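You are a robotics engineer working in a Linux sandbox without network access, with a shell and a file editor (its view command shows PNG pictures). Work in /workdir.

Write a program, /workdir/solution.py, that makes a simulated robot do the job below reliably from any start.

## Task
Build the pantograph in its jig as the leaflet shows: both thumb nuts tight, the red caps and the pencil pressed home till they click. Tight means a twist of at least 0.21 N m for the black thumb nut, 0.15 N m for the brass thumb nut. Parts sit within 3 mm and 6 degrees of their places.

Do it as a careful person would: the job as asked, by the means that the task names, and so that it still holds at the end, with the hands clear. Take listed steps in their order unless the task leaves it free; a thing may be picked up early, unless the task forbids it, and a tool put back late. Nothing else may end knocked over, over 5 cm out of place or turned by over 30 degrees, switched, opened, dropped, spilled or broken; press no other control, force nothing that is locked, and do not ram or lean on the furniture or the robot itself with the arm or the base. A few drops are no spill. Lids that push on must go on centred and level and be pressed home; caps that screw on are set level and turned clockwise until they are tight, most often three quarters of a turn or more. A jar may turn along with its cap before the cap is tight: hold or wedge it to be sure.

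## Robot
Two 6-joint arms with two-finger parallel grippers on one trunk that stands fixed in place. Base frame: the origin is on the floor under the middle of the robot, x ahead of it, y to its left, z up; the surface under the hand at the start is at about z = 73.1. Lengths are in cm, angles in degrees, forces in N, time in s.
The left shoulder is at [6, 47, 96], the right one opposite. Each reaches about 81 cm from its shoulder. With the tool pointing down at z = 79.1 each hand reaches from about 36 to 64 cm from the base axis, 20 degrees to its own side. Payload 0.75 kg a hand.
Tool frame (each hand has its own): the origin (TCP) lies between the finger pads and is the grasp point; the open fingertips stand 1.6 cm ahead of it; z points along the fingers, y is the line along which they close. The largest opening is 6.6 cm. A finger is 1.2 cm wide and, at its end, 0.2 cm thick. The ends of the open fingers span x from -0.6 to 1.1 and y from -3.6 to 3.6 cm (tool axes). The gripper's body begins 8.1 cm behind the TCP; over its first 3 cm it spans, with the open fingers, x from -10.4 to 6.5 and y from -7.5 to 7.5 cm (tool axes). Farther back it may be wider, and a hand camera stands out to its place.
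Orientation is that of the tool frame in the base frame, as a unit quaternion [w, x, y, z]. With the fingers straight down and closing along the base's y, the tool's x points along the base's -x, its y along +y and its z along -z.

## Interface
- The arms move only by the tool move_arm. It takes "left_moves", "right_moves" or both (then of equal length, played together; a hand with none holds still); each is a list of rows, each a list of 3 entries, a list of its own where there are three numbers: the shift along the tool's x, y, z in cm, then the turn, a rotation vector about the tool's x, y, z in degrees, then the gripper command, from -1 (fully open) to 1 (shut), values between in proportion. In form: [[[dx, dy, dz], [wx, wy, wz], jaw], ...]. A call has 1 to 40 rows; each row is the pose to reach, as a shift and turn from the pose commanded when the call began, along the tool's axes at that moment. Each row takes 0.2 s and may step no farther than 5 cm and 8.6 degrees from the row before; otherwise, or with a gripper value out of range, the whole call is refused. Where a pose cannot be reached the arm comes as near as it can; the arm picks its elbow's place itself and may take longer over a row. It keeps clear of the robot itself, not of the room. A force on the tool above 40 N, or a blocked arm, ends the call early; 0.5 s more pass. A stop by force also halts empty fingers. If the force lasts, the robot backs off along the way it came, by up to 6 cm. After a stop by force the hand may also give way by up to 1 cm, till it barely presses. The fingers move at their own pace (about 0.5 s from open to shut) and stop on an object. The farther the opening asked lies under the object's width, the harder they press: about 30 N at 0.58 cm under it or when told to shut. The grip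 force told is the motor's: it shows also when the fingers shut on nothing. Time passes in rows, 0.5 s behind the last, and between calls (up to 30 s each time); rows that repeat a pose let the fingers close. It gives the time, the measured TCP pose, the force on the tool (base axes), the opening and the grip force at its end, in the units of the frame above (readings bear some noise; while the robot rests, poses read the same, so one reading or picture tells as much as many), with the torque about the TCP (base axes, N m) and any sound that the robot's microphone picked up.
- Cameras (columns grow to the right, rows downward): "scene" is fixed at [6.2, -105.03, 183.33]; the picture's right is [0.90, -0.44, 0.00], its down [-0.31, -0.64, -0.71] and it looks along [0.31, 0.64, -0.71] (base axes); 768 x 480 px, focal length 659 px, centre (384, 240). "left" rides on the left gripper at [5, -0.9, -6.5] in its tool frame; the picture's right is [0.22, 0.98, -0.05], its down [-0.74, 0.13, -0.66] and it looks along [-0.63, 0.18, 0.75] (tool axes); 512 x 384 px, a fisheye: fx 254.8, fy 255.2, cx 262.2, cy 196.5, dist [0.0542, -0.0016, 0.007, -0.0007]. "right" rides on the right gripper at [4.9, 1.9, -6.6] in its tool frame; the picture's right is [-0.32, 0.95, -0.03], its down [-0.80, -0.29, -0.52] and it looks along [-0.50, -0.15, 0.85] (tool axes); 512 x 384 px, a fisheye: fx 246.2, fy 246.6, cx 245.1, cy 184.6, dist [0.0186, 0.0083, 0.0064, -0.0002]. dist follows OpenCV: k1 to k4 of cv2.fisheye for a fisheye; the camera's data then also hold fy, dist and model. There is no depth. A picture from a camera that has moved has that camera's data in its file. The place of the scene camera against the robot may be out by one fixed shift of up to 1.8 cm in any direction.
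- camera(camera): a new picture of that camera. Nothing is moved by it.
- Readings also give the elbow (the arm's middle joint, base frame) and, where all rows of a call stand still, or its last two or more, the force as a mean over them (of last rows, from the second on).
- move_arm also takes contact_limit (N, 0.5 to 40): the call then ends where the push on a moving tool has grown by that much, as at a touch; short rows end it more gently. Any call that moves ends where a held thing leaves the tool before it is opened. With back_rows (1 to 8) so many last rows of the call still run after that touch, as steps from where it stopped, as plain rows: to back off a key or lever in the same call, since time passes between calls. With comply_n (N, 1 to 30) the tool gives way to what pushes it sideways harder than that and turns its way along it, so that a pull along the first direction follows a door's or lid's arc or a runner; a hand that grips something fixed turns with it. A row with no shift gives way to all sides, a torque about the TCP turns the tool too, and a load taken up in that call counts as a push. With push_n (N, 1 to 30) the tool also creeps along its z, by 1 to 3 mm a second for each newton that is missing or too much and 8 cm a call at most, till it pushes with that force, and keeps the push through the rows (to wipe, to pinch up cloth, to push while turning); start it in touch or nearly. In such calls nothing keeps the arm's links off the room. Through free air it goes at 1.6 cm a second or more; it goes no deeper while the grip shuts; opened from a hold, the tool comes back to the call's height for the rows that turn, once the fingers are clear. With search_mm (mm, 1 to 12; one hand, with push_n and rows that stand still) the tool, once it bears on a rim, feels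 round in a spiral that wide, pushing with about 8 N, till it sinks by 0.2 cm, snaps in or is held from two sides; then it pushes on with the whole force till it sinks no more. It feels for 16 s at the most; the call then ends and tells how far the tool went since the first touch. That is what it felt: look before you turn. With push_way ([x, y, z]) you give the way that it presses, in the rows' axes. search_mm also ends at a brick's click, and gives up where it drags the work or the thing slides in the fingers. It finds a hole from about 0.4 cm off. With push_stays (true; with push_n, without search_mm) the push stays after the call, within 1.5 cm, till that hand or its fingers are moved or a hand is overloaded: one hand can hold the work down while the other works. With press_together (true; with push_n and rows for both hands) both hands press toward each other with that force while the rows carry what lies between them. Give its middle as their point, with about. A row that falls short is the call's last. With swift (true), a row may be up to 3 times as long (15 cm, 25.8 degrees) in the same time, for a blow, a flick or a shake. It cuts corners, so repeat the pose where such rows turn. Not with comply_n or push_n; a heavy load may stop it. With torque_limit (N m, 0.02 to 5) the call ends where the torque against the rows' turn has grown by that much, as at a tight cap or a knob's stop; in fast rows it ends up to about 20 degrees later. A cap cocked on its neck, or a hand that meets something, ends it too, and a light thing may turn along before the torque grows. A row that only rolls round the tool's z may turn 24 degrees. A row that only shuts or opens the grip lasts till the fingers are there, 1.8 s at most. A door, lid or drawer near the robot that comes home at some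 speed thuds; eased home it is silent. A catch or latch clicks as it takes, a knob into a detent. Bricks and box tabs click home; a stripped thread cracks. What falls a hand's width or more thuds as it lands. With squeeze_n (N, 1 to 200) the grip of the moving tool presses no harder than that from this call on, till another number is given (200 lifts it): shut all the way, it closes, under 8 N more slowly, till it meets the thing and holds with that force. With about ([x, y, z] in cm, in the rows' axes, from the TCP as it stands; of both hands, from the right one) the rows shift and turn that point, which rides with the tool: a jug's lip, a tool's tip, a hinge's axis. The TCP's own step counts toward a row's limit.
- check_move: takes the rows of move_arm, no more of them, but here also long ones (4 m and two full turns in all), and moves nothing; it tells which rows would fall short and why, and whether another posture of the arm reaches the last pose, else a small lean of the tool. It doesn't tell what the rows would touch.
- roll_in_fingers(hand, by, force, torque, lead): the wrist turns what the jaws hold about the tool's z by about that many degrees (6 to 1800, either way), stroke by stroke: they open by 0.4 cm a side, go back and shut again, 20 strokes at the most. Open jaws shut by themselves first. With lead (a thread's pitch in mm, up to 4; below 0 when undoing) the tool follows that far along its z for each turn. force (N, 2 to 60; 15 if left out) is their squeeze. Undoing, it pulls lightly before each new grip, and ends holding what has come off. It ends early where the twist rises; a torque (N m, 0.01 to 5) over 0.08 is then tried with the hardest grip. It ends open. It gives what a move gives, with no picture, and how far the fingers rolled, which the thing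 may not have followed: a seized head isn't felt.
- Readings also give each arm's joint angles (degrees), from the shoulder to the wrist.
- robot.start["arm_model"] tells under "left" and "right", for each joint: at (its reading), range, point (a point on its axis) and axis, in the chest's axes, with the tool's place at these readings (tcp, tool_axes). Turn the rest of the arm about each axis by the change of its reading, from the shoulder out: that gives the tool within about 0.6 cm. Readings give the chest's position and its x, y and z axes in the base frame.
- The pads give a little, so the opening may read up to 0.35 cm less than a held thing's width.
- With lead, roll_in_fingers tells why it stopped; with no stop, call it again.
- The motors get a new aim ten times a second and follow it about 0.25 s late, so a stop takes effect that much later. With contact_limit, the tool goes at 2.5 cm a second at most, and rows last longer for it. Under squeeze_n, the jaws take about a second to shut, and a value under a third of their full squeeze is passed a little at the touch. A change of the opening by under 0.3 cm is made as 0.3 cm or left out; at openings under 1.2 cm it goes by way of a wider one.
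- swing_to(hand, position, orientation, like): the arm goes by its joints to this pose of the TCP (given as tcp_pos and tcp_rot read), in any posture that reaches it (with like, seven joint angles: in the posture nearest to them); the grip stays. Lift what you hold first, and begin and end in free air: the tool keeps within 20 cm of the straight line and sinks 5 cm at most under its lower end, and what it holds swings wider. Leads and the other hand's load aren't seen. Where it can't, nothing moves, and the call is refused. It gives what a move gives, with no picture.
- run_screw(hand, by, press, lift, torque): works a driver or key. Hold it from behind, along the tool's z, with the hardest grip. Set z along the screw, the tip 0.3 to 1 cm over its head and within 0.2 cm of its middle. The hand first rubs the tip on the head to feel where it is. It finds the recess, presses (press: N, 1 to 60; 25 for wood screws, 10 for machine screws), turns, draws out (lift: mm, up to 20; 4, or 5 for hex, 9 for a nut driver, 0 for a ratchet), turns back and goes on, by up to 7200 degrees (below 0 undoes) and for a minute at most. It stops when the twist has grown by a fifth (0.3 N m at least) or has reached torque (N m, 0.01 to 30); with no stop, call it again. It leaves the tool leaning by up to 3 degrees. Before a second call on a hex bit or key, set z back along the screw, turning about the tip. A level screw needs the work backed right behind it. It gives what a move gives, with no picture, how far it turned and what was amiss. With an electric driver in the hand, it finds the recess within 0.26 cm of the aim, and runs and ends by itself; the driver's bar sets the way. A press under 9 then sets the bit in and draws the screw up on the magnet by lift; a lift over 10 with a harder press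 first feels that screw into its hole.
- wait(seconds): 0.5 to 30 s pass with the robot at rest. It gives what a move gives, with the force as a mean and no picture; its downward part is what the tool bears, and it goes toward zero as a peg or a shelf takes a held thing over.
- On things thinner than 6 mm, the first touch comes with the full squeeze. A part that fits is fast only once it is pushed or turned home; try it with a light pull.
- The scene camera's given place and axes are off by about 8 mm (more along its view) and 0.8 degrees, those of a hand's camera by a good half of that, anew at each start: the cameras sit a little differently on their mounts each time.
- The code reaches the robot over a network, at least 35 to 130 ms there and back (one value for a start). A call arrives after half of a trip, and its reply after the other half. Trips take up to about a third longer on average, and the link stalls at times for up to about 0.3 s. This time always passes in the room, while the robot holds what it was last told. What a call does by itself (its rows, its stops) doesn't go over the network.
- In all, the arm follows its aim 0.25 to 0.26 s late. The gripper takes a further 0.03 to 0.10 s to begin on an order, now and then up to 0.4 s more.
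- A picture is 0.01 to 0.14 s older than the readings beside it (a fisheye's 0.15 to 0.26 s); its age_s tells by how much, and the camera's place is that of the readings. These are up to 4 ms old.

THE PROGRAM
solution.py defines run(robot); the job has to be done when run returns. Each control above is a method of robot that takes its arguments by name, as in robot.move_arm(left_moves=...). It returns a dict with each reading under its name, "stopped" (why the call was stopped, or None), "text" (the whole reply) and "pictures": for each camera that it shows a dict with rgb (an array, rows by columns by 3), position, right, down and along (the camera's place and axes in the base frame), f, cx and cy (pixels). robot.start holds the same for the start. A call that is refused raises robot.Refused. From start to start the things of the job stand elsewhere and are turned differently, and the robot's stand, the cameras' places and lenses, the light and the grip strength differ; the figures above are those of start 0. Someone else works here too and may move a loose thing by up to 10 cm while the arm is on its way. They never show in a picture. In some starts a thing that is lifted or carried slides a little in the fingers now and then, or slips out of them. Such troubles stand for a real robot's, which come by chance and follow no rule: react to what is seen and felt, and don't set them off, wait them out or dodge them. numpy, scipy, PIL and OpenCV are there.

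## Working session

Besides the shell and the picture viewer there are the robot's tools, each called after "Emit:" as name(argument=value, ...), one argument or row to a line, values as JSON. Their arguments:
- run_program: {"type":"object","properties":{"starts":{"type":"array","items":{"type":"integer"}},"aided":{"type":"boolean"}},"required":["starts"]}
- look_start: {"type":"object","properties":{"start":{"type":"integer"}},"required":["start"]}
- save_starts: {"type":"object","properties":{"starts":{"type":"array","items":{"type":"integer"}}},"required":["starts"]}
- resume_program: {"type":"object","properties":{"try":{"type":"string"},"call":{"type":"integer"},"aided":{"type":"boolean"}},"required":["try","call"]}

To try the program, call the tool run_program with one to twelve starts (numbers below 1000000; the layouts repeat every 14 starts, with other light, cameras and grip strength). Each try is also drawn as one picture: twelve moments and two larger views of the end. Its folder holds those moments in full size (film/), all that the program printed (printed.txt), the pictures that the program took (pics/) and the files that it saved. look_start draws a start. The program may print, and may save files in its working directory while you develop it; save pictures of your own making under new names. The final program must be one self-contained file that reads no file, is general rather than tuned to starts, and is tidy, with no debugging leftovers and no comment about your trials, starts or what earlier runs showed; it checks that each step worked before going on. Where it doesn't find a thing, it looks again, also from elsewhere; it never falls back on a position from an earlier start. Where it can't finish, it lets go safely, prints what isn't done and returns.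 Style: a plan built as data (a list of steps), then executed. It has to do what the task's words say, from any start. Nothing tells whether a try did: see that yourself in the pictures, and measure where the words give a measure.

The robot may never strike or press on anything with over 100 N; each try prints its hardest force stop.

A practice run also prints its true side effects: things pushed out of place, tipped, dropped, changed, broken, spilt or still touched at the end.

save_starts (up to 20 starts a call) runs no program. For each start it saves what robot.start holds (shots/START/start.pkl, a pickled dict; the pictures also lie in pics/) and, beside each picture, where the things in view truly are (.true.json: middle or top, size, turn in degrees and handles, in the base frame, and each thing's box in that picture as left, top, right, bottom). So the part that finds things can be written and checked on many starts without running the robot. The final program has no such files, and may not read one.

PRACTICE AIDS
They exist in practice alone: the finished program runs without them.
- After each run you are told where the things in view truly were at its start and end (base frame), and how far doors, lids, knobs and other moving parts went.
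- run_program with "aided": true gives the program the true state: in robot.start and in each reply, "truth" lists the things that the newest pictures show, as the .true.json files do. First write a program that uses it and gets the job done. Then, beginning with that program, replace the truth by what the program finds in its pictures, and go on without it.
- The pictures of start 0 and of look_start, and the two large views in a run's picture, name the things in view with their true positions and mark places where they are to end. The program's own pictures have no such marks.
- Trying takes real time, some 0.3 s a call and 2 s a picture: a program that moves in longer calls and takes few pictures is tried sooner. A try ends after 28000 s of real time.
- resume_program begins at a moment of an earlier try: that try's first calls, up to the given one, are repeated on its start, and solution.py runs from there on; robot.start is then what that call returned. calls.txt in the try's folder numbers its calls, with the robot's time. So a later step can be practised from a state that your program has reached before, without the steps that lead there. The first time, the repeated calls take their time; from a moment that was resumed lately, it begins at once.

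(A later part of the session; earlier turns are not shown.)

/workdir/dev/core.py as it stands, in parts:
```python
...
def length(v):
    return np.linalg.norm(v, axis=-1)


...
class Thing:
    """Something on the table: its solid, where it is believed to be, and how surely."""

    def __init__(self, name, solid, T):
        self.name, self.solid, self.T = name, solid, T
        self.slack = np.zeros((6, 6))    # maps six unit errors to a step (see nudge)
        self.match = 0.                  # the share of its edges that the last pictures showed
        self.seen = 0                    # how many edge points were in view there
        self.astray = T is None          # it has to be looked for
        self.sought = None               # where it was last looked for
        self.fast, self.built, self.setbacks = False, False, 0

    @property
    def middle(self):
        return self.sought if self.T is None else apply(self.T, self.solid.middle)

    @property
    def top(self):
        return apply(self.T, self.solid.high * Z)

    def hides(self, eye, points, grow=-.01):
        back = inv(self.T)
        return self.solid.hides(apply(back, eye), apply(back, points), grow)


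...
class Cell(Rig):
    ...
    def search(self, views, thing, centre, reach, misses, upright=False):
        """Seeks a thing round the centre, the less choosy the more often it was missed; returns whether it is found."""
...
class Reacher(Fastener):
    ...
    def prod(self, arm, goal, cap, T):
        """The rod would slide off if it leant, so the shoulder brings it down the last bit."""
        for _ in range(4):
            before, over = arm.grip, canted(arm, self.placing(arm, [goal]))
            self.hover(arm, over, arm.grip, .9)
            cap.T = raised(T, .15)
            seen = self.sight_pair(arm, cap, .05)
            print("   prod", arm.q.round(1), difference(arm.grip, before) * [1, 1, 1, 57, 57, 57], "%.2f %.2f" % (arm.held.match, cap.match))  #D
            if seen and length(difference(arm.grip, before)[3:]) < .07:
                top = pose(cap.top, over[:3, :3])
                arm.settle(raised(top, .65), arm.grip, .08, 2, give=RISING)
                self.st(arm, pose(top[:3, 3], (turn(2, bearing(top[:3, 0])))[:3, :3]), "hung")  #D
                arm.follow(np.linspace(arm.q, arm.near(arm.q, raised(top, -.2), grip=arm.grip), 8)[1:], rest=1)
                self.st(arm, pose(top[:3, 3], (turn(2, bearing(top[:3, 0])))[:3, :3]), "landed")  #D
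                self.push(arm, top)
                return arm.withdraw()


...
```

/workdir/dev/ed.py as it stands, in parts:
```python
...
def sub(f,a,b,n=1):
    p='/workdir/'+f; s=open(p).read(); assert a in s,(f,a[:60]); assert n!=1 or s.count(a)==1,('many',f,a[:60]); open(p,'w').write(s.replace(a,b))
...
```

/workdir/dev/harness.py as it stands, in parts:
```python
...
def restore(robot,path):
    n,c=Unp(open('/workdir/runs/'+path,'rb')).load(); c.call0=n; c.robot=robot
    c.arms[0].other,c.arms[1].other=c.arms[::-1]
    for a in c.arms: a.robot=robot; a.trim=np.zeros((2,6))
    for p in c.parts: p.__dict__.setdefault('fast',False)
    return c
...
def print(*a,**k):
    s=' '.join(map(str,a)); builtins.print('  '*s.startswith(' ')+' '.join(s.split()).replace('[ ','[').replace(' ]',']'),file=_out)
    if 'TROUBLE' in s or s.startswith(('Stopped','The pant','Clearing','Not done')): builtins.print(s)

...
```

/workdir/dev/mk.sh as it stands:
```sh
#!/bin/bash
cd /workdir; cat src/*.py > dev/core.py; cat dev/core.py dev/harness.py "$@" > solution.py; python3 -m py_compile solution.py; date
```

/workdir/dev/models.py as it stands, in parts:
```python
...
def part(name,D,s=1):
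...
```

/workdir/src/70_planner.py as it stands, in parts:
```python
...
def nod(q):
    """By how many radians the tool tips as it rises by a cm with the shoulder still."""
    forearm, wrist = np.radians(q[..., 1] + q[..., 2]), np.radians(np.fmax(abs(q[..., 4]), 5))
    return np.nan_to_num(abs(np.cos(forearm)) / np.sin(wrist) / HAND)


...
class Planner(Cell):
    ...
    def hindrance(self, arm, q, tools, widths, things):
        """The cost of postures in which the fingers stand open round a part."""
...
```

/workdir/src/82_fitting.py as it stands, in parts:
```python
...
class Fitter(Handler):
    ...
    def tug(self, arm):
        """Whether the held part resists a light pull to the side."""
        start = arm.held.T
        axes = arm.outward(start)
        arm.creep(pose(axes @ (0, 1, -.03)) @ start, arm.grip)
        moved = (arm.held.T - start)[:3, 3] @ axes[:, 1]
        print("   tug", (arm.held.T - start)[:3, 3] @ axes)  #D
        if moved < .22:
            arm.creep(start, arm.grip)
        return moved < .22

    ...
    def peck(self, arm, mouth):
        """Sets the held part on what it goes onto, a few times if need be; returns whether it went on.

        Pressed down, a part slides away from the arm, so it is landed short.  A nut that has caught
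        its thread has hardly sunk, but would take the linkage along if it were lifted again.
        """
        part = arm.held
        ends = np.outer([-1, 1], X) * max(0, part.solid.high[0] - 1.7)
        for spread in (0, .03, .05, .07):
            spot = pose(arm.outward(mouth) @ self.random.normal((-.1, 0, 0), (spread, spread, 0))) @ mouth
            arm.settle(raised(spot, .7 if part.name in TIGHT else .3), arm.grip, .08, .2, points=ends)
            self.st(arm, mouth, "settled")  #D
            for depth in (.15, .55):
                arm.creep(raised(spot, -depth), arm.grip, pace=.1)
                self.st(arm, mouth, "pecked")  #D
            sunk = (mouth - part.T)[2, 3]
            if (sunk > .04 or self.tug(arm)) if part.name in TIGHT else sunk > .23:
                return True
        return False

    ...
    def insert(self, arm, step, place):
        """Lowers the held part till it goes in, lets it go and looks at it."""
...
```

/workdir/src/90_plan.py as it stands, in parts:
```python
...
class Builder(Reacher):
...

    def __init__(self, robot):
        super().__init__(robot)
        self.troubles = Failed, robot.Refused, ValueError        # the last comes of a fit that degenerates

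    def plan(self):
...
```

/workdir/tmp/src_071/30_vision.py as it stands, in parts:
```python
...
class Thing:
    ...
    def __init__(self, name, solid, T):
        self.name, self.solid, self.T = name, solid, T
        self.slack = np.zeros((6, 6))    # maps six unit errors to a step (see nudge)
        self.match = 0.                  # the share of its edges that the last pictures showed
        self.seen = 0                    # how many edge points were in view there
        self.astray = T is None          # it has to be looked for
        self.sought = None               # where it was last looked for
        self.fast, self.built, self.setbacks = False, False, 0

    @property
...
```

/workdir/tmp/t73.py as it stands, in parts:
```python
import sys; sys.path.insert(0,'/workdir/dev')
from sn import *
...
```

View /workdir/tmp/a.png

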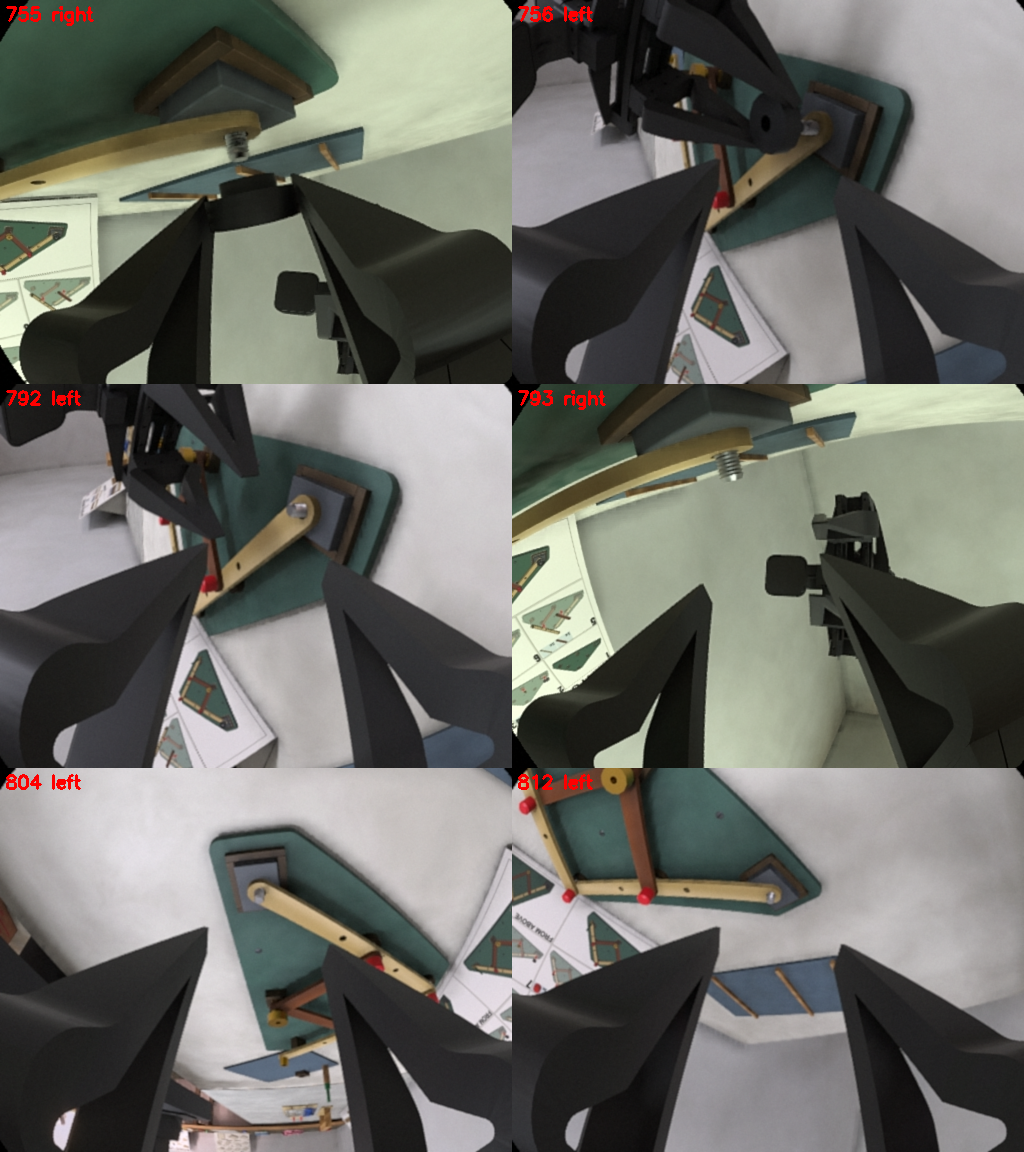

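```bash
cd /workdir && cat > tmp/t70.py <<'EOF'
import glob,re,sys
for f in sorted(glob.glob('/workdir/runs/0[67][1346]_start*/trace.txt')):
    if f[14:17] not in ('063','071','074','076'): continue
    L=open(f).read().split('\n'); cur=None
    out={}
    for i,l in enumerate(L):
        m=re.match(r'\d+ (\w+) (thumb nut)?',l)
        if m: cur=m.group(1) if m.group(2) else None
        if cur and l.startswith('  grip'): out.setdefault(cur,[]).append('q'+str([round(float(x)) for x in re.findall(r'\[([^\]]*)\]',l)[1].split()][2:5:2]))
        if cur and l.startswith('  pecked') and L[i-1].startswith('  pecked'): out[cur].append(re.search(r'\[[^\]]*\]',l).group(0)+('T'+L[i+1].split()[2] if 'tug' in L[i+1] else ''))
    print(f[14:-10].replace('_start',':'),' | '.join(' '.join(v) for k,v in out.items()))
EOF
python3 tmp/t70.py; cat src/70_planner.py
```

```text
063:70 q[62, 70] [0.03 -0. -0.17] | q[49, 44] [0.1 0.01 -0.18]
063:71 
063:72 q[46, 62] [0.16 -0.03 0.04]T0.34 [0.11 0.02 0.03]T0.29
063:73 q[54, 46] [0.02 0.02 -0.13] | q[89, 57] [0.03 -0. -0.29]
063:74 q[56, 74] [-0.03 -0.01 0.07]T0.4 [0.03 -0.08 -0.2] | q[47, 46] [-0. -0.06 -0.3]
063:75 q[46, 66] [0.09 0.01 -0.08] | q[36, 28] [0.07 0.01 -0.26]
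063:76 q[55, 63] [0. -0.02 -0.08] | q[41, 24] [0.05 -0.08 -0.19]
063:77 q[65, 63] [0.06 -0.02 -0.21] | q[62, 21] [0.08 -0. -0.21]
063:78 q[53, 64] [-0.01 -0.03 -0.23] | q[44, 27] [0.04 -0.04 -0.2]
063:79 q[52, 74] [0.11 -0.01 -0.14] | q[48, 43] [0.09 0.03 0.01]T0.02
071:80 q[70, 50] [0.16 0. 0.09]T0.3 [0.26 -0.01 0.11]T0.33 [-0.05 -0.02 -0.28] | q[48, 32] [0.07 0.01 -0.28]
071:81 q[52, 69] [0.05 -0.07 -0.15] | q[39, 37] [0.13 -0.02 -0.19]
071:82 q[68, 58] [0.03 -0.03 -0.26] | q[49, 36] [0.1 -0.03 -0.03]T0.05
071:83 q[56, 68] [0.13 0.02 -0.19] | q[44, 28] [0.02 -0.01 -0.16]
071:84 q[64, 69] [0.02 -0.01 -0.13] | q[40, 54] [0.13 -0.04 -0.13]
071:85 
071:86 q[47, 61] [0.23 0.06 0.06]T0.35 [0.03 -0.05 -0.18] | q[85, 48] [0.06 0.11 -0.25]
071:87 q[42, 59] [0.03 -0.01 -0.15] | q[89, 56] [0.03 -0.01 -0.21]
071:88 q[55, 74] [-0.02 -0.03 -0.2] | q[47, 46] [-0.11 0. -0.2]
071:89 q[47, 66] [0.11 -0. -0.09] | q[36, 26] [-0.01 0.03 -0.23]
074:100 
074:103 q[44, 69] [0.05 -0.01 -0.09] | q[36, 27] q[42, 19] [0.06 -0.01 -0.16]
074:90 q[54, 63] [0.06 0.01 -0.11] | q[40, 25] [0.06 -0.05 -0.1]
074:91 q[65, 63] [0.04 -0.07 -0.26] | q[64, 19] [0.02 0.03 -0.12]
074:92 
074:93 q[51, 74] [0.06 -0.02 -0.08] | q[47, 44] [0.08 -0.03 -0.]T0.
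074:94 q[69, 52] [0.14 -0.02 0.08]T0.98 [0.03 0. -0.31] | q[45, 33] [0.06 -0.02 -0.27]
074:95 q[53, 69] [0.06 0.03 -0.16] | q[45, 29] [0.02 -0.06 -0.16]
074:96 q[53, 74] [0.1 -0. 0.07]T0.27 [0.15 0.09 0.06]T0.24 [0.01 -0.06 -0.24] | q[42, 44] [0.03 0.04 -0.04]
074:97 q[54, 69] [0.12 -0.04 0.08]T0.23 [-0.06 -0.03 -0.22] | q[45, 27] [0.01 -0.02 -0.24]
076:101 q[44, 57] [0.06 -0.01 -0.15] | q[90, 56] [0.09 -0.02 -0.27]
076:102 q[56, 73] [0.01 -0.03 -0.2] | q[47, 44] [-0.03 -0.01 -0.26]
076:104 
076:105 q[65, 63] [0.15 -0. 0.07]T0.4 [0. 0.03 -0.24] | q[64, 21] [0.09 -0.02 -0.1]
076:106 q[53, 65] [0.1 -0.03 0.05]T0.38 [0.02 -0.06 -0.25] | q[38, 33] [-0.02 0.03 -0.17]
076:107 q[51, 74] [0.1 -0.05 -0.09] | q[47, 44] [0.08 -0.01 -0.02]T-0.01
076:108 q[69, 52] [-0.02 0.03 -0.27] | q[45, 36] [0.05 0.06 -0.28]
076:109 
076:110 
076:111 q[57, 66] [0.01 0.02 -0.23] | q[43, 30] [0.1 0.01 -0.15]
076:98 q[63, 69] [-0.04 -0. -0.12] | q[46, 48] [-0.01 -0.03 -0.21]
076:99 q[52, 64] [0.13 0. -0.04] | q[41, 19] [0.18 -0.21 -0.02]T0.93 [0.09 -0.39 -0.]T0.95 [-0.19 0.16 -0.01]T0.99 [-0.45 0.34 -0.05]
# ------------------------------------------------------------ choosing grasps

HOP = 7.                                 # the cost of setting a part down and taking it anew
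Hop = namedtuple("Hop", "arm grasp width to")
# A pose to let a part go in, how far its top then leans away from the arm, and what speaks against it.
Goal = namedtuple("Goal", "T cant cost", defaults=(0, 0))


def canted(arm, goal):
    return nudge(goal.T, about(arm.outward(goal.T)[:, 1] * np.radians(goal.cant)))


def strain(arm, q, tools):
    """What speaks against postures: a stretched arm moves jerkily, a straight wrist unsteadily."""
    lean = 180 - tilt(tools)
    terms = [(55 - q[..., 2]) / 16, (q[..., 1] - 64) / 5, (15 - q[..., 4]) / 15, (abs(q[..., 3]) - 45) / 25,
             lean / 45, abs(q[..., 5]) / 120, (abs(q[..., 5]) - 150) / 10, abs(tools[..., 2, 1]) * 5]
    cost = sum(np.maximum(term, 0)**2 for term in terms)
    return np.where(arm.reaches(q) & (lean < 75) & (q[..., 4] > -12), cost, np.inf)


def nod(q):
    """By how many radians the tool tips as it rises by a cm with the shoulder still."""
    forearm, wrist = np.radians(q[..., 1] + q[..., 2]), np.radians(np.fmax(abs(q[..., 4]), 5))
    return np.nan_to_num(abs(np.cos(forearm)) / np.sin(wrist) / HAND)


def spun(arm, solid, T):
    """The poses that the solid's symmetry makes the same as T; a round one's start square to the arm."""
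    if solid.symmetry == ROUND:
        way = (T[:3, 3] - SHOULDER[arm.side]) * (1, 1, 0) if abs(T[2, 2]) > .85 else Z
        T = T @ turn(2, bearing(T[:3, :3].T @ way))
    return T @ solid.spins


class Planner(Cell):
    """Finds the grasps, and the halts on the table between them, that take a part to its place."""

    def hindrance(self, arm, q, tools, widths, things):
        """The cost of postures in which the fingers stand open round a part."""
        cost = strain(arm, q, tools)
        for width in np.unique(widths):
            some = (cost < 25) & (widths == width)
            if some.any():
                bodies = arm.bodies(q[some], width + SLOT)
                fingers = self.gaps(bodies[:2] + arm.bodies(q[some], width)[:2], things)
                palm = self.gaps(bodies[2:3], things + self.walls)
                cost[some] += np.where((fingers > .1) & (palm > .3), .25 / np.maximum(fingers, .1)
                                       + 1.2 / np.maximum(palm, .3), np.inf)
        return np.where(cost < 25, cost, np.inf)

    def grasp_costs(self, arm, part, T, things):
        """For each grasp of the part at T, the cost and the tool pose of its best spin."""
        solid = part.solid
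        tools = spun(arm, solid, T) @ solid.grasps[:, None]
        q = arm.joints_for(tools)
        cost = self.hindrance(arm, q, tools, solid.widths[:, None], things) + (3 * max(solid.radius - 5, 0) * nod(q))**2
        return cost.min(1) + solid.costs / 2, tools[np.arange(len(cost)), cost.argmin(1)]

    def halts(self, part, stances=()):
        """Places on the free table before the jig, which both arms reach, to set the part down in."""
        solid, things, goals = part.solid, self.things(part) + self.walls, []
        spots = self.ground(np.array([(x, y) for y in (0, -5, 5, -10, 10) for x in (33, 30, 36)]))
        stays_upright = tilt(part.T) < 20 and part.name != "red cap"
        for stance in stances or solid.stances[part.name in POINTED:1 if stays_upright else None]:
            for heading in solid.headings(stance, 30):
                gaps = self.gaps([(solid, pose(spots) @ heading)], things, floor=-np.inf)
                if gaps.max() > 1.5:
                    goals.append(Goal(pose(spots[gaps.argmax()]) @ heading))
        return goals

    def next_hop(self, part, goals):
        """The first hop of the best route to one of the goals."""
        things, halts = self.things(part), self.halts(part)
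        here, tools = zip(*(self.grasp_costs(arm, part, part.T, things) for arm in self.arms))
        costs = np.array([[self.grasp_costs(arm, part, canted(arm, goal), near)[0] for arm in self.arms]
                          for some, near in ((goals, things), (halts, [self.jig])) for goal in some])
        to_go = np.array([goal.cost for goal in goals] + [np.inf] * len(halts))
        for _ in range(3):
            onward = (costs + to_go[:, None, None]).min(0)
            to_go[len(goals):] = HOP + (costs[len(goals):] + onward).min((1, 2))
        total = np.array(here) + costs + to_go[:, None, None]
        total += self.random.uniform(0, 1.5 * part.setbacks, total.shape[1:])
        if not np.isfinite(total.min()):
            part.astray = True
            raise Failed(f"no grasp takes the {part.name} to its place")
        to, side, k = np.unravel_index(total.argmin(), total.shape)
        return Hop(self.arms[side], inv(part.T) @ tools[side][k], part.solid.widths[k],
                   halts[to - len(goals)] if to >= len(goals) else None)

    def placing(self, arm, goals):
        """Of the goals, in all the turns that are as good, the one best reached with the part as it is held."""
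        poses = np.array([spun(arm, arm.held.solid, canted(arm, goal)) for goal in goals])
        if arm.held.solid.symmetry == ROUND:
            poses = poses @ turn(2, 90 - bearing(arm.grip[1, :3]))
        for short in (0, .2, .4, .8, 1.5):
            tools = pose(-short * arm.outward(goals[0].T)[:, 0]) @ poses @ inv(arm.grip)
            q = arm.joints_for(tools)
            cost = np.minimum(self.hindrance(arm, q, tools, np.array(arm.width), self.things(arm.held)),
                              strain(arm, q, tools) + 25) + np.array([[goal.cost] for goal in goals])
            if np.isfinite(cost.min()):
                k, spin = np.unravel_index(cost.argmin(), cost.shape)
                return goals[k]._replace(T=goals[k].T @ inv(canted(arm, goals[k])) @ poses[k, spin])
        raise Failed(f"the {arm.held.name} cannot reach its place as it is held")
```

```bash
cd /workdir && awk '/short bar \[.tracer., .right/{p=1} /short bar \[.tracer., .left/{p=0} p' runs/076_start98/trace.txt > tmp/x.txt; wc -l tmp/x.txt; head -30 tmp/x.txt; grep -n "picked\|TROUBLE\|grip\|seated" tmp/x.txt | cut -c1-120; tail -12 tmp/x.txt; grep -B1 -A9 "tracer pin \|pivot pin ..right" runs/076_start98/trace.txt
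```

```text
146 tmp/x.txt
249 short bar ['tracer', 'right']
  picked left w 1.92/2.04 m 0.86 lean 0 [-0.04 0. 0.23] [0. 0. 0.19]
  picked right w 1.92/2.04 m 0.90 lean 0 [0.04 -0. 0.19] [0. 0. 0.19]
  grip [-0.19 -0. 0.16 -0.13 -0.49 0.12] m 0.85 [33.7 55. 50.1 0.1 77.6 70.6] 0
  settled [-0.06 0. 0.3] [0.1 2.1 0.] [13. -0. -0.]
  pecked [-0.14 -0.01 -0.12] [0.1 2. 0.] [12. -0. -0.]
  pecked [0.06 -0.01 -0.22] [0.1 1.3 -0.1] [14. -1. 5.]
  settled [-0.13 -0.01 0.2] [0.1 2.2 0.] [-7. 0. -4.]
  pecked [-0.2 0.06 -0.15] [0.1 2. 0.] [12. -1. -1.]
  pecked [-0.12 0.08 -0.25] [0.1 1.1 0.] [12. -0. 4.]
  lower [0.18 0.02 1.98] [-0. -0.3 0.4] [11. -1. 8.]
  lower [0.2 -0.07 1.83] [-0.1 -0.9 0.2] [11. 0. 1.]
  lower [-0.2 0.04 0.88] [-0.2 -0.9 0.1] [14. 0. -0.]
  lower [0.13 0.03 0.83] [-0. -2.5 0.7] [11. 0. 7.]
  grip [-0.1 -0.02 -0.03 0.06 -8.03 0.09] m 0.77 [33.9 54.6 50.6 0.6 77.5 70.5] 0
  grip [-0.08 -0.01 -0.01 0.18 0.27 0.15] m 0.84 [31. 58.1 45.7 8.2 82.6 66.4] 0
  settled [-0.04 -0.03 0.43] [0.2 2.3 0.2] [1. -0. -1.]
  pecked [0.13 -0. 0.26] [0.1 1.7 0.1] [11. -1. 0.]
  pecked [0.12 -0.01 -0.32] [0.1 1.2 0.1] [11. -1. 4.]
  lower [0.22 -0.02 1.88] [0. 0.5 0.3] [11. -2. 7.]
  lower [0.25 -0.02 1.89] [0.1 -0.1 0.2] [15. -1. 7.]
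  lower [0.34 0. 1.88] [0.1 -0.9 0.4] [13. -1. 7.]
  grip [-0.01 0.01 -0.01 -0.31 -0.47 0.03] m 0.82 [31.2 57.3 46.4 7.9 81.7 66.4] 0
  settled [-0.05 -0.02 0.26] [-0. 1.2 -0.1] [-0. -0. -1.]
  pecked [-0.03 -0.06 0.01] [-0.1 0.9 -0.2] [13. 0. 0.]
  pecked [0.04 -0.05 -0.23] [-0.1 0.5 0.1] [13. -1. 2.]
  lower [0.18 -0.05 1.86] [-0.1 -0.4 0.3] [14. -1. 6.]
  lower [0.25 -0.05 1.87] [-0.1 -1.2 0.3] [13. -1. 8.]
  lower [0.29 -0.06 1.87] [-0.1 -1.8 0.2] [12. -1. 7.]
  grip [0.05 -0.01 0. 0.16 -0.11 0.] m 0.83 [31. 57.9 45.6 8.3 82.9 66.5] 0
2:  picked left w 1.92/2.04 m 0.86 lean 0 [-0.04 0. 0.23] [0. 0. 0.19]
3:  picked right w 1.92/2.04 m 0.90 lean 0 [0.04 -0. 0.19] [0. 0. 0.19]
4:  grip [-0.19 -0. 0.16 -0.13 -0.49 0.12] m 0.85 [33.7 55. 50.1 0.1 77.6 70.6] 0
15:  grip [-0.1 -0.02 -0.03 0.06 -8.03 0.09] m 0.77 [33.9 54.6 50.6 0.6 77.5 70.5] 0
16:  grip [-0.08 -0.01 -0.01 0.18 0.27 0.15] m 0.84 [31. 58.1 45.7 8.2 82.6 66.4] 0
23:  grip [-0.01 0.01 -0.01 -0.31 -0.47 0.03] m 0.82 [31.2 57.3 46.4 7.9 81.7 66.4] 0
30:  grip [0.05 -0.01 0. 0.16 -0.11 0.] m 0.83 [31. 57.9 45.6 8.3 82.9 66.5] 0
37:  grip [0. -0.02 0.19 0.07 -0.48 0.18] m 0.79 [31. 58.8 44.4 8.5 83.7 66.4] 0
47:  TROUBLE ['tracer', 'right'] the short bar does not go in
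48:  picked right w 1.89/2.04 m 0.90 lean 0 [0.03 -0. 0.2] [0. -0. 0.19]
49:  grip [-0.2 0. 0.1 -0.3 -0.58 0.04] m 0.85 [34. 55.3 49.8 -0.1 77.7 70.9] 0
56:  grip [-0.08 -0. 0.03 0.02 -0.43 0.12] m 0.85 [33.9 55.4 49.8 0.5 78.6 70.6] 0
63:  grip [0.05 -0. -0.03 -0.02 -0.43 0.06] m 0.83 [33.9 55.4 50.1 0.9 78.6 70.3] 0
70:  grip [-0.02 0.01 -0.05 0.07 -0.46 -0.08] m 0.85 [33.7 55. 50.4 1.3 78.1 69.7] 0
77:  grip [-0.05 -0.03 0.03 0.02 -0.05 0.1] m 0.85 [33.5 55.6 50.3 1.7 78.4 69.7] 0
84:  grip [-0.04 -0. 0. 0.12 -0.33 -0.09] m 0.84 [33.5 55.3 50. 1.8 78.4 69.8] 0
91:  TROUBLE ['tracer', 'right'] the short bar does not go in
92:  picked right w 1.89/2.04 m 0.90 lean 0 [-0.03 -0. 0.13] [-0. 0. 0.19]
93:  grip [-0.22 0.01 0.15 -0.06 -0.56 0.02] m 0.84 [33.4 55.5 49.6 1.1 77.9 69.9] 0
103:  grip [-0.05 -0.02 -0.01 -0.07 -0.6 0.09] m 0.84 [33.6 55.3 49.9 1.5 78.3 70.1] 0
110:  grip [0.03 0.02 -0. -0.09 -0.24 0.02] m 0.84 [33.3 54.8 50.7 1.9 78. 69.6] 0
117:  grip [-0. 0. -0.02 -0.13 -0.27 0.04] m 0.82 [33.4 55.3 50.1 2.2 78.4 69.4] 0
124:  grip [-0.05 0.03 -0.02 0. -0.21 -0.] m 0.82 [33.3 56.4 49.1 2.4 79. 69.4] 0
131:  grip [-0. -0.01 -0.01 0.08 -0.57 -0.04] m 0.83 [33.2 55.8 49.3 2.7 78.8 69.2] 0
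138:  TROUBLE ['tracer', 'right'] the short bar does not go in
139:  picked right w 1.89/2.04 m 0.90 lean 5 [0.03 0. 0.44] [-0.01 -0. 0.44]
140:  grip [-0.04 -0.03 0.02 -0.64 -0.38 0.02] m 0.81 [35.5 53.9 52. -3.8 75.7 73.1] 0
146:  seated True 0.76 202 [0.04 -0.05 0.05 -0.03 -0. -0.18]
  lower [0.23 -0.03 1.92] [0.1 0.1 0.2] [13. -0. 7.]
  lower [0.2 -0.03 1.92] [0.1 -0.6 0.1] [14. -1. 6.]
  lower [0.22 -0.04 1.91] [0. -1.4 0.1] [13. -2. 6.]
  TROUBLE ['tracer', 'right'] the short bar does not go in
  picked right w 1.89/2.04 m 0.90 lean 5 [0.03 0. 0.44] [-0.01 -0. 0.44]
  grip [-0.04 -0.03 0.02 -0.64 -0.38 0.02] m 0.81 [35.5 53.9 52. -3.8 75.7 73.1] 0
  settled [-0.07 0.01 0.31] [0.1 1.8 -0.1] [14. -0. -1.]
  pecked [-0.17 -0.09 -0.24] [-0.2 1.5 -0.] [15. 0. -1.]
  pecked [-0.18 -0.04 -0.67] [-0.2 1.1 -0.] [13. 0. -2.]
  lower [-0.04 0.02 0.82] [0. 0. 0.1] [13. 1. -2.]
  lower [-0.01 -0.13 0.02] [-0.2 -1. 0.2] [13. 0. -1.]
  seated True 0.76 202 [0.04 -0.05 0.05 -0.03 -0. -0.18]
  seated True 0.68 211 [0.07 -0.05 0.05 -0.11 0.91 -0.33]
121 tracer pin ['tracer']
  picked right w 0.48/0.60 m 0.64 lean 5 [0.07 0.04 1.89] [0.07 0.04 1.86]
  grip [-0.09 0.05 0.08 -0.44 0.37 1.09] m 0.56 [41.9 52.5 57.7 -0.5 72.7 9.] 5
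  settled [-0.11 0.08 0.84] [0. 2.8 -0.1] [12. 0. -1.]
  landed [-0.07 0.04 0.25] [0. 2.1 0.1] [8. 1. 0.]
  swept [0.01 0.01 -0.] [-0.1 1.1 0.1] [8. -1. 9.]
  sunk [0.02 0.01 -0.02] [0. 0.5 0.] [8. 1. 9.]
  grip [-0.01 -0. 0.01 -0.41 0.42 -0.14] m 0.62 [41.9 51.5 59. -1.1 72. 8.3] 5
  settled [-0.03 0.06 1.12] [-0.2 2.1 0.1] [9. -0. -0.]
  landed [-0.17 -0.01 -0.19] [-0.1 1. -0.6] [14. 0. 0.]
--
  seated True 0.75 103 [0.03 0.03 0.12 1.09 -1.64 -0.12]
198 pivot pin ['right']
  picked right w 0.52/0.62 m 0.72 lean 15 [0.22 -0.04 1.79] [0.24 -0.03 1.79]
  grip [-0.06 -0.03 0.02 0.17 -1.08 -0.66] m 0.72 [27.4 54.6 54.5 0.6 62.7 -0.3] 9
  settled [-0.18 0.05 0.4] [0.1 0.8 0.] [13. -0. -2.]
  landed [-0.2 0.01 -0.03] [-0.1 0.2 0.] [14. -0. 4.]
  swept [-0.02 0.01 -0.56] [-0.1 -0.8 0.1] [8. -1. -1.]
  sunk [-0.01 0.02 -0.56] [0. -0.8 0.1] [-2. -2. -1.]
  seated True 0.73 102 [0.01 0. 0.15 0.01 0.28 -0.38]
219 anchor bar ['anchor', 'apex']
  picked left w 1.89/2.04 m 0.89 lean 15 [-6.08 0. -0.19] [-6.06 0. -0.23]
```

```bash
cd /workdir && cat > tmp/t71.py <<'EOF'
import glob,re,sys,numpy as np
np.set_printoptions(precision=2,suppress=True,linewidth=200)
D={}
for f in sorted(glob.glob('/workdir/runs/0*_start*/trace.txt')):
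    if f[14:17] not in sys.argv[1:]: continue
    L=open(f).read().split('\n')+['']*5; cur=None; out={}
    v=lambda l:np.array(re.search(r'\[([^\]]*)\]',l).group(1).split(),float)
    for i,l in enumerate(L):
        m=re.match(r'\d+ (.*)',l)
        if m: cur=m.group(1)
        if cur and l.startswith('  pecked') and L[i-1].startswith('  pecked'):
            j=i+1
            while L[j].startswith(('  lower','  tug','  [')): j+=1
            ok=L[j].startswith('  seated')
            out[cur]=out.get(cur,0)+1; D.setdefault(cur,[]).append(np.r_[ok,v(L[i-1]),v(l)])
        if cur and l.startswith('  sunk'): out[cur]=out.get(cur,0)+1
    if out: print(f[14:-10].replace('_start',':'),''.join(str(n) if n<10 else '(%d)'%n for n in out.values()),end=' | ')
print()
for k,d in D.items():
    d=np.array(d); ok=d[:,0]>0
    print(k,ok.sum(),len(d)); 
    for name,e in (('  ok',d[ok]),('  no',d[~ok])):
        if len(e): print(name,'first',e[:,1:4].mean(0),e[:,1:4].std(0),'second',e[:,4:].mean(0),'depth pct',np.percentile(e[:,6],[0,10,50,90,100]))
EOF
python3 tmp/t71.py 063 071 074 076; grep -n "def make_parts" -A62 src/20_solids.py
```

```text
063:70 211113111541111 | 063:71 1111111114 | 063:72 11111111212 | 063:73 111111111121112 | 063:74 11111612125(10)211 | 063:75 1111111111111 | 063:76 11111121112111 | 063:77 111112111151111 | 063:78 111111121126111 | 063:79 111111111511111 | 071:80 111111211121311 | 071:81 111116111121111 | 071:82 111111111111111 | 071:83 112111111116111 | 071:84 111111311121111 | 071:85 11111211 | 071:86 1111111111211 | 071:87 111111111151111 | 071:88 111112311214111 | 071:89 1111211114112 | 074:100 11112112 | 074:103 1111111121111 | 074:90 111111111111111 | 074:91 311111111921111 | 074:92 111112111321 | 074:93 711111111531111 | 074:94 111111221111211 | 074:95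 111111111311111 | 074:96 111111111151312 | 074:97 111111111345212 | 076:101 111111211131111 | 076:102 111111111141111 | 076:104 11111311131 | 076:105 111112112111211 | 076:106 112111111321211 | 076:107 112111111111111 | 076:108 113111121141111 | 076:109 111111111126 | 076:110 211111111132 | 076:111 122112211376111 | 076:98 121112(20)11116112 | 076:99 11111111111514 | 
anchor bar ['anchor', 'apex'] 41 64
  ok first [-0.08  0.   -0.05] [0.11 0.05 0.28] second [-0.14  0.   -0.58] depth pct [-1.18 -0.81 -0.56 -0.36 -0.24]
  no first [-0.08  0.   -0.04] [0.13 0.05 0.32] second [ 0.03  0.02 -0.15] depth pct [-0.83 -0.64 -0.14  0.24  0.77]
short bar ['tracer', 'right'] 43 69
  ok first [-0.1  -0.02 -0.1 ] [0.08 0.05 0.22] second [-0.09 -0.01 -0.49] depth pct [-0.97 -0.69 -0.46 -0.33 -0.24]
  no first [-0.06  0.01 -0.03] [0.11 0.03 0.2 ] second [ 0.01  0.01 -0.31] depth pct [-0.8  -0.5  -0.27 -0.21 -0.09]
short bar ['tracer', 'left'] 42 47
  ok first [-0.11  0.02 -0.11] [0.09 0.04 0.21] second [-0.1  -0.01 -0.5 ] depth pct [-0.97 -0.74 -0.48 -0.31 -0.23]
  no first [-0.15 -0.01 -0.25] [0.1  0.04 0.16] second [-0.06  0.01 -0.35] depth pct [-0.69 -0.64 -0.21 -0.14 -0.14]
pencil bar ['apex', 'pencil'] 41 43
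  ok first [-0.1   0.   -0.12] [0.08 0.04 0.21] second [-0.12 -0.   -0.55] depth pct [-1.04 -0.75 -0.54 -0.36 -0.31]
  no first [-0.2   0.04 -0.4 ] [0.08 0.02 0.26] second [ 0.16 -0.01 -0.06] depth pct [-0.13 -0.12 -0.05  0.01  0.02]
red cap ['apex'] 35 72
  ok first [-0.08 -0.01 -0.09] [0.07 0.05 0.16] second [-0.12  0.01 -0.53] depth pct [-0.82 -0.74 -0.53 -0.33 -0.25]
  no first [-0.03 -0.02  0.05] [0.08 0.07 0.15] second [ 0.12 -0.   -0.03] depth pct [-0.22 -0.11 -0.03  0.02  0.31]
red cap ['left'] 39 90
  ok first [-0.08 -0.   -0.04] [0.06 0.06 0.12] second [-0.11 -0.01 -0.53] depth pct [-0.81 -0.73 -0.51 -0.36 -0.29]
  no first [-0.06 -0.01 -0.03] [0.08 0.06 0.15] second [ 0.12 -0.01 -0.03] depth pct [-0.23 -0.1  -0.02  0.05  0.15]
red cap ['right'] 37 88
  ok first [-0.07  0.   -0.07] [0.07 0.04 0.17] second [-0.08 -0.01 -0.46] depth pct [-0.77 -0.68 -0.41 -0.29 -0.24]
  no first [-0.09  0.   -0.03] [0.08 0.05 0.1 ] second [ 0.06  0.   -0.09] depth pct [-0.49 -0.21 -0.06  0.    0.04]
brass thumb nut ['tracer'] 35 46
  ok first [-0.04 -0.01 -0.  ] [0.06 0.04 0.1 ] second [ 0.04 -0.02 -0.17] depth pct [-0.31 -0.26 -0.17 -0.08  0.03]
  no first [-0.01  0.02  0.07] [0.06 0.05 0.02] second [0.14 0.   0.07] depth pct [0.04 0.05 0.07 0.09 0.11]
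black thumb nut ['anchor'] 34 37
  ok first [-0.08 -0.01 -0.02] [0.07 0.06 0.1 ] second [ 0.03  0.   -0.17] depth pct [-0.3  -0.28 -0.19 -0.03  0.01]
  no first [-0.03 -0.23 -0.01] [0.06 0.16 0.01] second [ 0.03 -0.15 -0.01] depth pct [-0.02 -0.02 -0.01 -0.    0.  ]
pencil ['pencil'] 34 38
  ok first [-0.08 -0.01 -0.13] [0.11 0.05 0.11] second [-0.08  0.01 -0.51] depth pct [-0.73 -0.63 -0.53 -0.39 -0.31]
  no first [0.05 0.06 0.05] [0.06 0.18 0.06] second [ 0.23  0.09 -0.12] depth pct [-0.27 -0.24 -0.12  0.01  0.04]
230:def make_parts(scale):
231-    """The parts, each with its origin under its middle as it stands upright."""
232-    inner = [(x, .355) for x in (-PITCH / 3, 0, PITCH / 3)]
233-    plank, rims, _, holds = bar("pale wood", PITCH, inner + [(-PITCH, .355)], range(-6, 10, 3))
234-    shapes = {
235-        "anchor block": ([("grey", box(2.275, 1.66, (0, 1.4))),
236-                          ("steel", lathe((.355, 1.4), (.355, 2.92), (.25, 3.04)))], [], 2,
237-                         [axial(2.5, .71, {.65: 9, .3: 10}, range(0, 180, 30)),
238-                          axial(1.3, 3.32, {.45: 0}), axial(1.3, 4.55, {.45: .5}, (90,))]),
239-        "tracer pin": ([("brass", box(.69, .69, (.66, 1.4))), ("black", lathe((.05, 0), (.26, .66))),
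240-                        ("brass", lathe((.22, 1.4), (.22, 2.6))),
241-                        ("brass", lathe((.295, 2.6), (.295, 3.43), (.23, 3.51)))], [], 4,
242-                       [axial(2.7, .58, {.9: 0, .4: 1.5}, range(0, 90, 15))]),
243-        "pivot pin": ([("white", lathe((.72, 0), (.72, 1.36))),
244-                       ("white", lathe((.3, 1.36), (.3, 3.48), (.15, 3.675)))], [], ROUND,
245-                      [axial(2.6, .6, {.9: 0, .4: 1.5}), axial(3.2, .6, {.4: 2.5, .2: 5})]),
246-        "anchor bar": bar("pale wood", PITCH, inner + [(-PITCH, .45), (PITCH, .355)], range(-6, 7, 3)),
247-        "short bar": bar("red wood", PITCH / 2, [(-PITCH / 2, .365), (PITCH / 2, .365)], (-3, 0, 3)),
248-        "pencil bar": (plank + [("brass", lathe((.78, BAR), (.78, 2.07), at=(PITCH, 0)))],
249-                       rims + [("brass", ring(.415, 2.07, (PITCH, 0)))], 1, holds),
250-        "red cap": ([("red", lathe((.82, 0), (.82, 1.32), (.63, 1.49)))], [("red", ring(.33, 0)[::-1])],
251-                    ROUND, [axial(.95, 1.64, {.6: 0}), axial(.7, 1.64, {.4: 1}),
252-                            axial(1.15, 1.64, {.2: 3, 0: 7, -.2: 12})]),
253-        "brass thumb nut": nut("brass", 1.27, .6, .315),
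254-        "black thumb nut": nut("black", 1.62, .75, .415),
255-        "pencil": ([("green", lathe((.365, 1.32), (.365, 8.77))),
256-                    ("green", lathe((.66, COLLAR - .74), (.66, COLLAR + .74))),
257-                    ("pale wood", lathe((.04, 0), (.32, 1.32)))], [], ROUND,
258-                   [axial(7., .73, {.9: 0}), axial(7.8, .73, {.6: 3}), axial(4.9, 1.32, {.35: 2})]),
259-        "pencil stand": ([("tube", lathe((.76, 0), (.76, 4.6)))], [], ROUND, []),
260-        "tracer stand": ([("wood", box(1.395, 1.395, (0, 1.17)))], [], 4, []),
261-    }
262-    return {name: Part(*shape, scale) for name, shape in shapes.items()}
263-
264-
```

```bash
cd /workdir && cat > tmp/e.py <<'EOF'
import sys; sys.path.insert(0,'/workdir/dev')
from ed import *
sub('src/82_fitting.py','''        for spread in (0, .03, .05, .07):
''','''        for _ in range(4):
            spread, part.pecks = min(.03 * part.pecks**.5, .1), part.pecks + 1
''')
sub('src/82_fitting.py','''            sunk = (mouth - part.T)[2, 3]
            if (sunk > .04 or self.tug(arm)) if''','''            sunk, centred = (mouth - part.T)[2, 3], length((mouth - part.T)[:2, 3]) < .2
            if (sunk > .04 and centred or self.tug(arm)) if''')
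sub('src/82_fitting.py','''        moved = (arm.held.T - start)[:3, 3] @ axes[:, 1]
''','''        stayed = (arm.held.T - start)[:3, 3] @ axes[:, 1] < .16
''')
sub('src/82_fitting.py','moved < .22','stayed',0)
sub('src/30_vision.py','''        self.fast, self.built, self.setbacks = False, False, 0
''','''        self.fast = self.built = False   # it has clicked or is tight; its step is done
        self.pecks = self.setbacks = 0   # how often it was tried on its seat; how often its step failed
''')
sub('dev/harness.py',"p.__dict__.setdefault('fast',False)","p.__dict__.setdefault('fast',False); p.__dict__.setdefault('pecks',0)")
sub('src/70_planner.py','''        cost = self.hindrance(arm, q, tools, solid.widths[:, None], things) + (3 * max(solid.radius - 5, 0) * nod(q))**2
''','''        fussiness = 30 if part.name.endswith("nut") else 3 * max(solid.radius - 5, 0)
        cost = self.hindrance(arm, q, tools, solid.widths[:, None], things) + (fussiness * nod(q))**2
''')
EOF
python3 tmp/e.py; cd dev; ./mk.sh dev/x9.py; python3 t4.py "[12,13]" 074_start{90,91,92,93,94,95,96,97,100,103} 076_start{98,99,101,102} | sed 's/thum[b ]*//; s/cant 0//g'; free -m
```

```text
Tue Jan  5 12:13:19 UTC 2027
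== 074_start90
brass tracer r lean 5 tip [0. 0.5] q [ 67. -16.] ->[59. 47. -0. 70. 0.]  t0.3
black anchor r lean 50 tip [0.1 0.9] q [ 56. 107.] ->[68. 44. -0. 19. 0.]  t0.2
== 074_start91
brass tracer r lean 5 tip [0. 0.5] q [64. 48.] ->[48. 66. -0. 60. 0.]  t0.3
black anchor r lean 45 tip [0.2 0.8] q [76. 94.] ->[54. 67. -0. 14. 0.]  t0.2
== 074_start92
brass tracer r lean 5 tip [0. 0.4] q [69. 16.] ->[59. 45. -0. 71. 0.]  t0.2
black anchor r lean 45 tip [0.1 0.8] q [ 74. 102.] ->[66. 44. -0. 25. 0.]  t0.2
== 074_start93
brass tracer r lean 20 tip [-0.2 0.4] q [97. -0.] ->[58. 54. 21. 73. 76.]  t0.3
black anchor r lean 30 tip [-0.2 0.5] q [86. 1.] ->[ 61. 50. 14. 41. 154.]  t0.3
== 074_start94
brass tracer r lean 15 tip [0.1 0.5] q [52. 0.] ->[46. 72. -0. 47. 0.]  t0.2
black anchor r lean 40 tip [0.4 0.6] q [48. 36.] ->[63. 47. -0. 30. 0.]  t0.2
== 074_start95
brass tracer r lean 10 tip [-0.1 0.4] q [89. 0.] ->[57. 51. 10. 71. 98.]  t0.3
black anchor r lean 40 tip [-0. 0.6] q [ 61. 131.] ->[67. 40. -0. 33. 0.]  t0.3
== 074_start96
brass tracer r lean 0 tip [0. 0.5] q [65. 60.] ->[53. 55. -0. 72. 0.]  t0.3
black anchor r lean 35 tip [0.1 0.8] q [76. 87.] ->[61. 48. -0. 36. 0.]  t0.3
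== 074_start97
brass tracer r lean 0 tip [-0. 0.5] q [ 77. -29.] ->[58. 46. -0. 75. 0.]  t0.3
black anchor r lean 40 tip [0.1 0.8] q [77. 97.] ->[67. 38. -0. 35. 0.]  t0.2
== 074_start100
brass tracer r lean 15 tip [0.1 0.5] q [59. 20.] ->[58. 49. -0. 58. 0.]  t0.2
black anchor r lean 20 tip [0.2 0.5] q [51. 41.] ->[44. 88. -0. 28. 0.]  l lean 5 tip [0. 0.4] q [54. -0.] ->[47. 70. 0. 68. -0.]  t0.4
== 074_start103
brass tracer r lean 10 tip [0. 0.5] q [ 74. 100.] ->[58. 47. -0. 64. 0.]  t0.2
black anchor r lean 50 tip [0.1 0.8] q [ 52. 113.] ->[69. 40. -0. 21. 0.]  t0.2
               total        used        free      shared  buff/cache   available
Mem:            3984         443        3172          13         629        3540
Swap:              0           0           0Traceback (most recent call last):
  File "/workdir/dev/t4.py", line 9, in <module>
    c=world(sorted(glob.glob('/workdir/runs/'+run+'/cell_0*.pkl'))[0][14:]); print('==',run)
  File "/workdir/dev/t4.py", line 3, in world
    n,c=Unp(open('/workdir/runs/'+path,'rb')).load(); S=make_parts(c.scale)
        ~~~~~~~~~~~~~~~~~~~~~~~~~~~~~~~~~~~~~~~~~~^^
  File "/workdir/dev/logs.py", line 6, in find_class
    def find_class(s,m,n): return globals()[n] if n in globals() and not m.startswith(('numpy','scipy','builtins')) else super().find_class(m,n)
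                                                                                                                         ~~~~~~~~~~~~~~~~~~^^^^^
AttributeError: Can't get attribute 'Refused' on <module '__main__' from '/workdir/dev/t4.py'>
```

```bash
cd /workdir && cat > tmp/e.py <<'EOF'
import sys; sys.path.insert(0,'/workdir/dev')
from ed import *
sub('src/70_planner.py','''        fussiness = 30 if part.name.endswith("nut") else 3 * max(solid.radius - 5, 0)
        cost = self.hindrance(arm, q, tools, solid.widths[:, None], things) + (fussiness * nod(q))**2
''','''        cost = self.hindrance(arm, q, tools, solid.widths[:, None], things) + (3 * max(solid.radius - 5, 0) * nod(q))**2
''')
sub('src/70_planner.py','''        to_go = np.array([goal.cost''','''        if part.name.endswith("nut"):
            costs[:len(goals)] *= 2.5        # starting a thread takes a steady posture
        to_go = np.array([goal.cost''')
sub('src/90_plan.py','''    def __init__(self, robot):
        super().__init__(robot)
        self.troubles = Failed, robot.Refused, ValueError        # the last comes of a fit that degenerates
''','''    @property
    def troubles(self):
        """What may cut a step short; a ValueError comes of a fit that degenerates."""
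        return Failed, self.robot.Refused, ValueError
''')
EOF
python3 tmp/e.py; cd dev; echo "class Refused(Exception): pass" >> logs.py; echo "class Refused(Exception): pass" >> harness.py; ./mk.sh dev/x9.py; python3 t4.py "[12,13]" 074_start{90,91,92,93,94,95,96,97,100,103} 076_start{98,99,101,102} | sed 's/thum[b ]*//; s/cant 0//g; s/tip [^q]*//g' | paste - - - | cut -c12-
```

```text
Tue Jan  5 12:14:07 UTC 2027
t90	brass tracer r lean 10 q [ 74. -18.] ->[54. 57. -0. 60. 0.]  t0.2	black anchor r lean 50 q [ 56. 107.] ->[68. 44. -0. 19. 0.]  t0.2
t91	brass tracer r lean 5 q [64. 48.] ->[48. 66. -0. 60. 0.]  t0.3	black anchor r lean 45 q [84. 1.] ->[55. 66. -0. 14. 0.]  t0.2
t92	brass tracer r lean 10 q [76. 0.] ->[54. 56. -0. 60. 0.]  t0.2	black anchor r lean 45 q [ 83. 101.] ->[66. 44. -0. 25. 0.]  t0.2
t93	brass tracer r lean 0 q [116. -15.] ->[56. 55. 0. 70. -0.]  t0.3	black anchor r lean 31 q [118. 132.] ->[61. 50. 1. 39. -0.]  t0.3
t94	brass tracer r lean 15 q [52. 0.] ->[46. 72. -0. 47. 0.]  t0.2	black anchor r lean 40 q [51. 0.] ->[63. 47. -0. 30. 0.]  t0.2
t95	brass tracer r lean 5 q [104. 0.] ->[55. 54. -0. 66. 0.]  t0.3	black anchor r lean 45 q [ 72. 128.] ->[64. 49. -0. 22. 0.]  t0.3
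t96	brass tracer r lean 0 q [65. 60.] ->[53. 55. -0. 72. 0.]  t0.3	black anchor r lean 35 q [89. -0.] ->[62. 47. -0. 37. 0.]  t0.3
t97	brass tracer r lean 5 q [ 83. -16.] ->[53. 57. -0. 65. 0.]  t0.3	black anchor r lean 45 q [ 79. 106.] ->[65. 46. -1. 24. 0.]  t0.2
t100	brass tracer r lean 15 q [59. 20.] ->[58. 49. -0. 58. 0.]  t0.2	black anchor r lean 20 q [51. 41.] ->[44. 88. -0. 28. 0.]  l lean 0 q [63. -0.] ->[44. 76. 0. 60. -0.]  t0.4
t103	brass tracer r lean 15 q [86. 62.] ->[54. 57. -0. 54. 0.]  t0.2	black anchor r lean 15 q [66. 39.] ->[45. 83. -0. 37. 0.]  l lean 0 q [63. -0.] ->[43. 78. 0. 59. -0.]  t0.4
t98	brass tracer r lean 0 q [101. 0.] ->[49. 64. 0. 67. 0.]  t0.2	black anchor r lean 30 q [110. 71.] ->[58. 52. 0. 40. 0.]  t0.2
t99	brass tracer r lean 10 q [119. 1.] ->[55. 54. -0. 61. 0.]  t0.3	black anchor r lean 5 q [101. 0.] ->[52. 70. -0. 53. 0.]  l lean 0 q [63. 0.] ->[45. 75. -0. 60. 0.]  t0.5
t101	brass tracer r lean 25 q [94. 0.] ->[57. 54. -0. 44. 0.]  t0.2	black anchor r lean 15 q [71. 0.] ->[46. 83. -0. 36. 0.]  l lean 0 q [63. -0.] ->[37. 92. 0. 52. -0.]  t0.4
t102	brass tracer r lean 0 q [63. 30.] ->[52. 59. 0. 70. -0.]  t0.2	black anchor r lean 30 q [84. 0.] ->[60. 50. 0. 41. -0.]  t0.2
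```

```bash
cd /workdir; grep -n "stayed" src/82_fitting.py; grep -n "2.5        #" src/70_planner.py; dev/mk.sh dev/x9.py; df -h /workdir | tail -1
```

```text
56:        stayed = (arm.held.T - start)[:3, 3] @ axes[:, 1] < .16
58:        if stayed:
60:        return stayed
79:            costs[:len(goals)] *= 2.5        # starting a thread takes a steady posture
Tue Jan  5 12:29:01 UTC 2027
/dev/vda        252G   33G   49G  41% /
```

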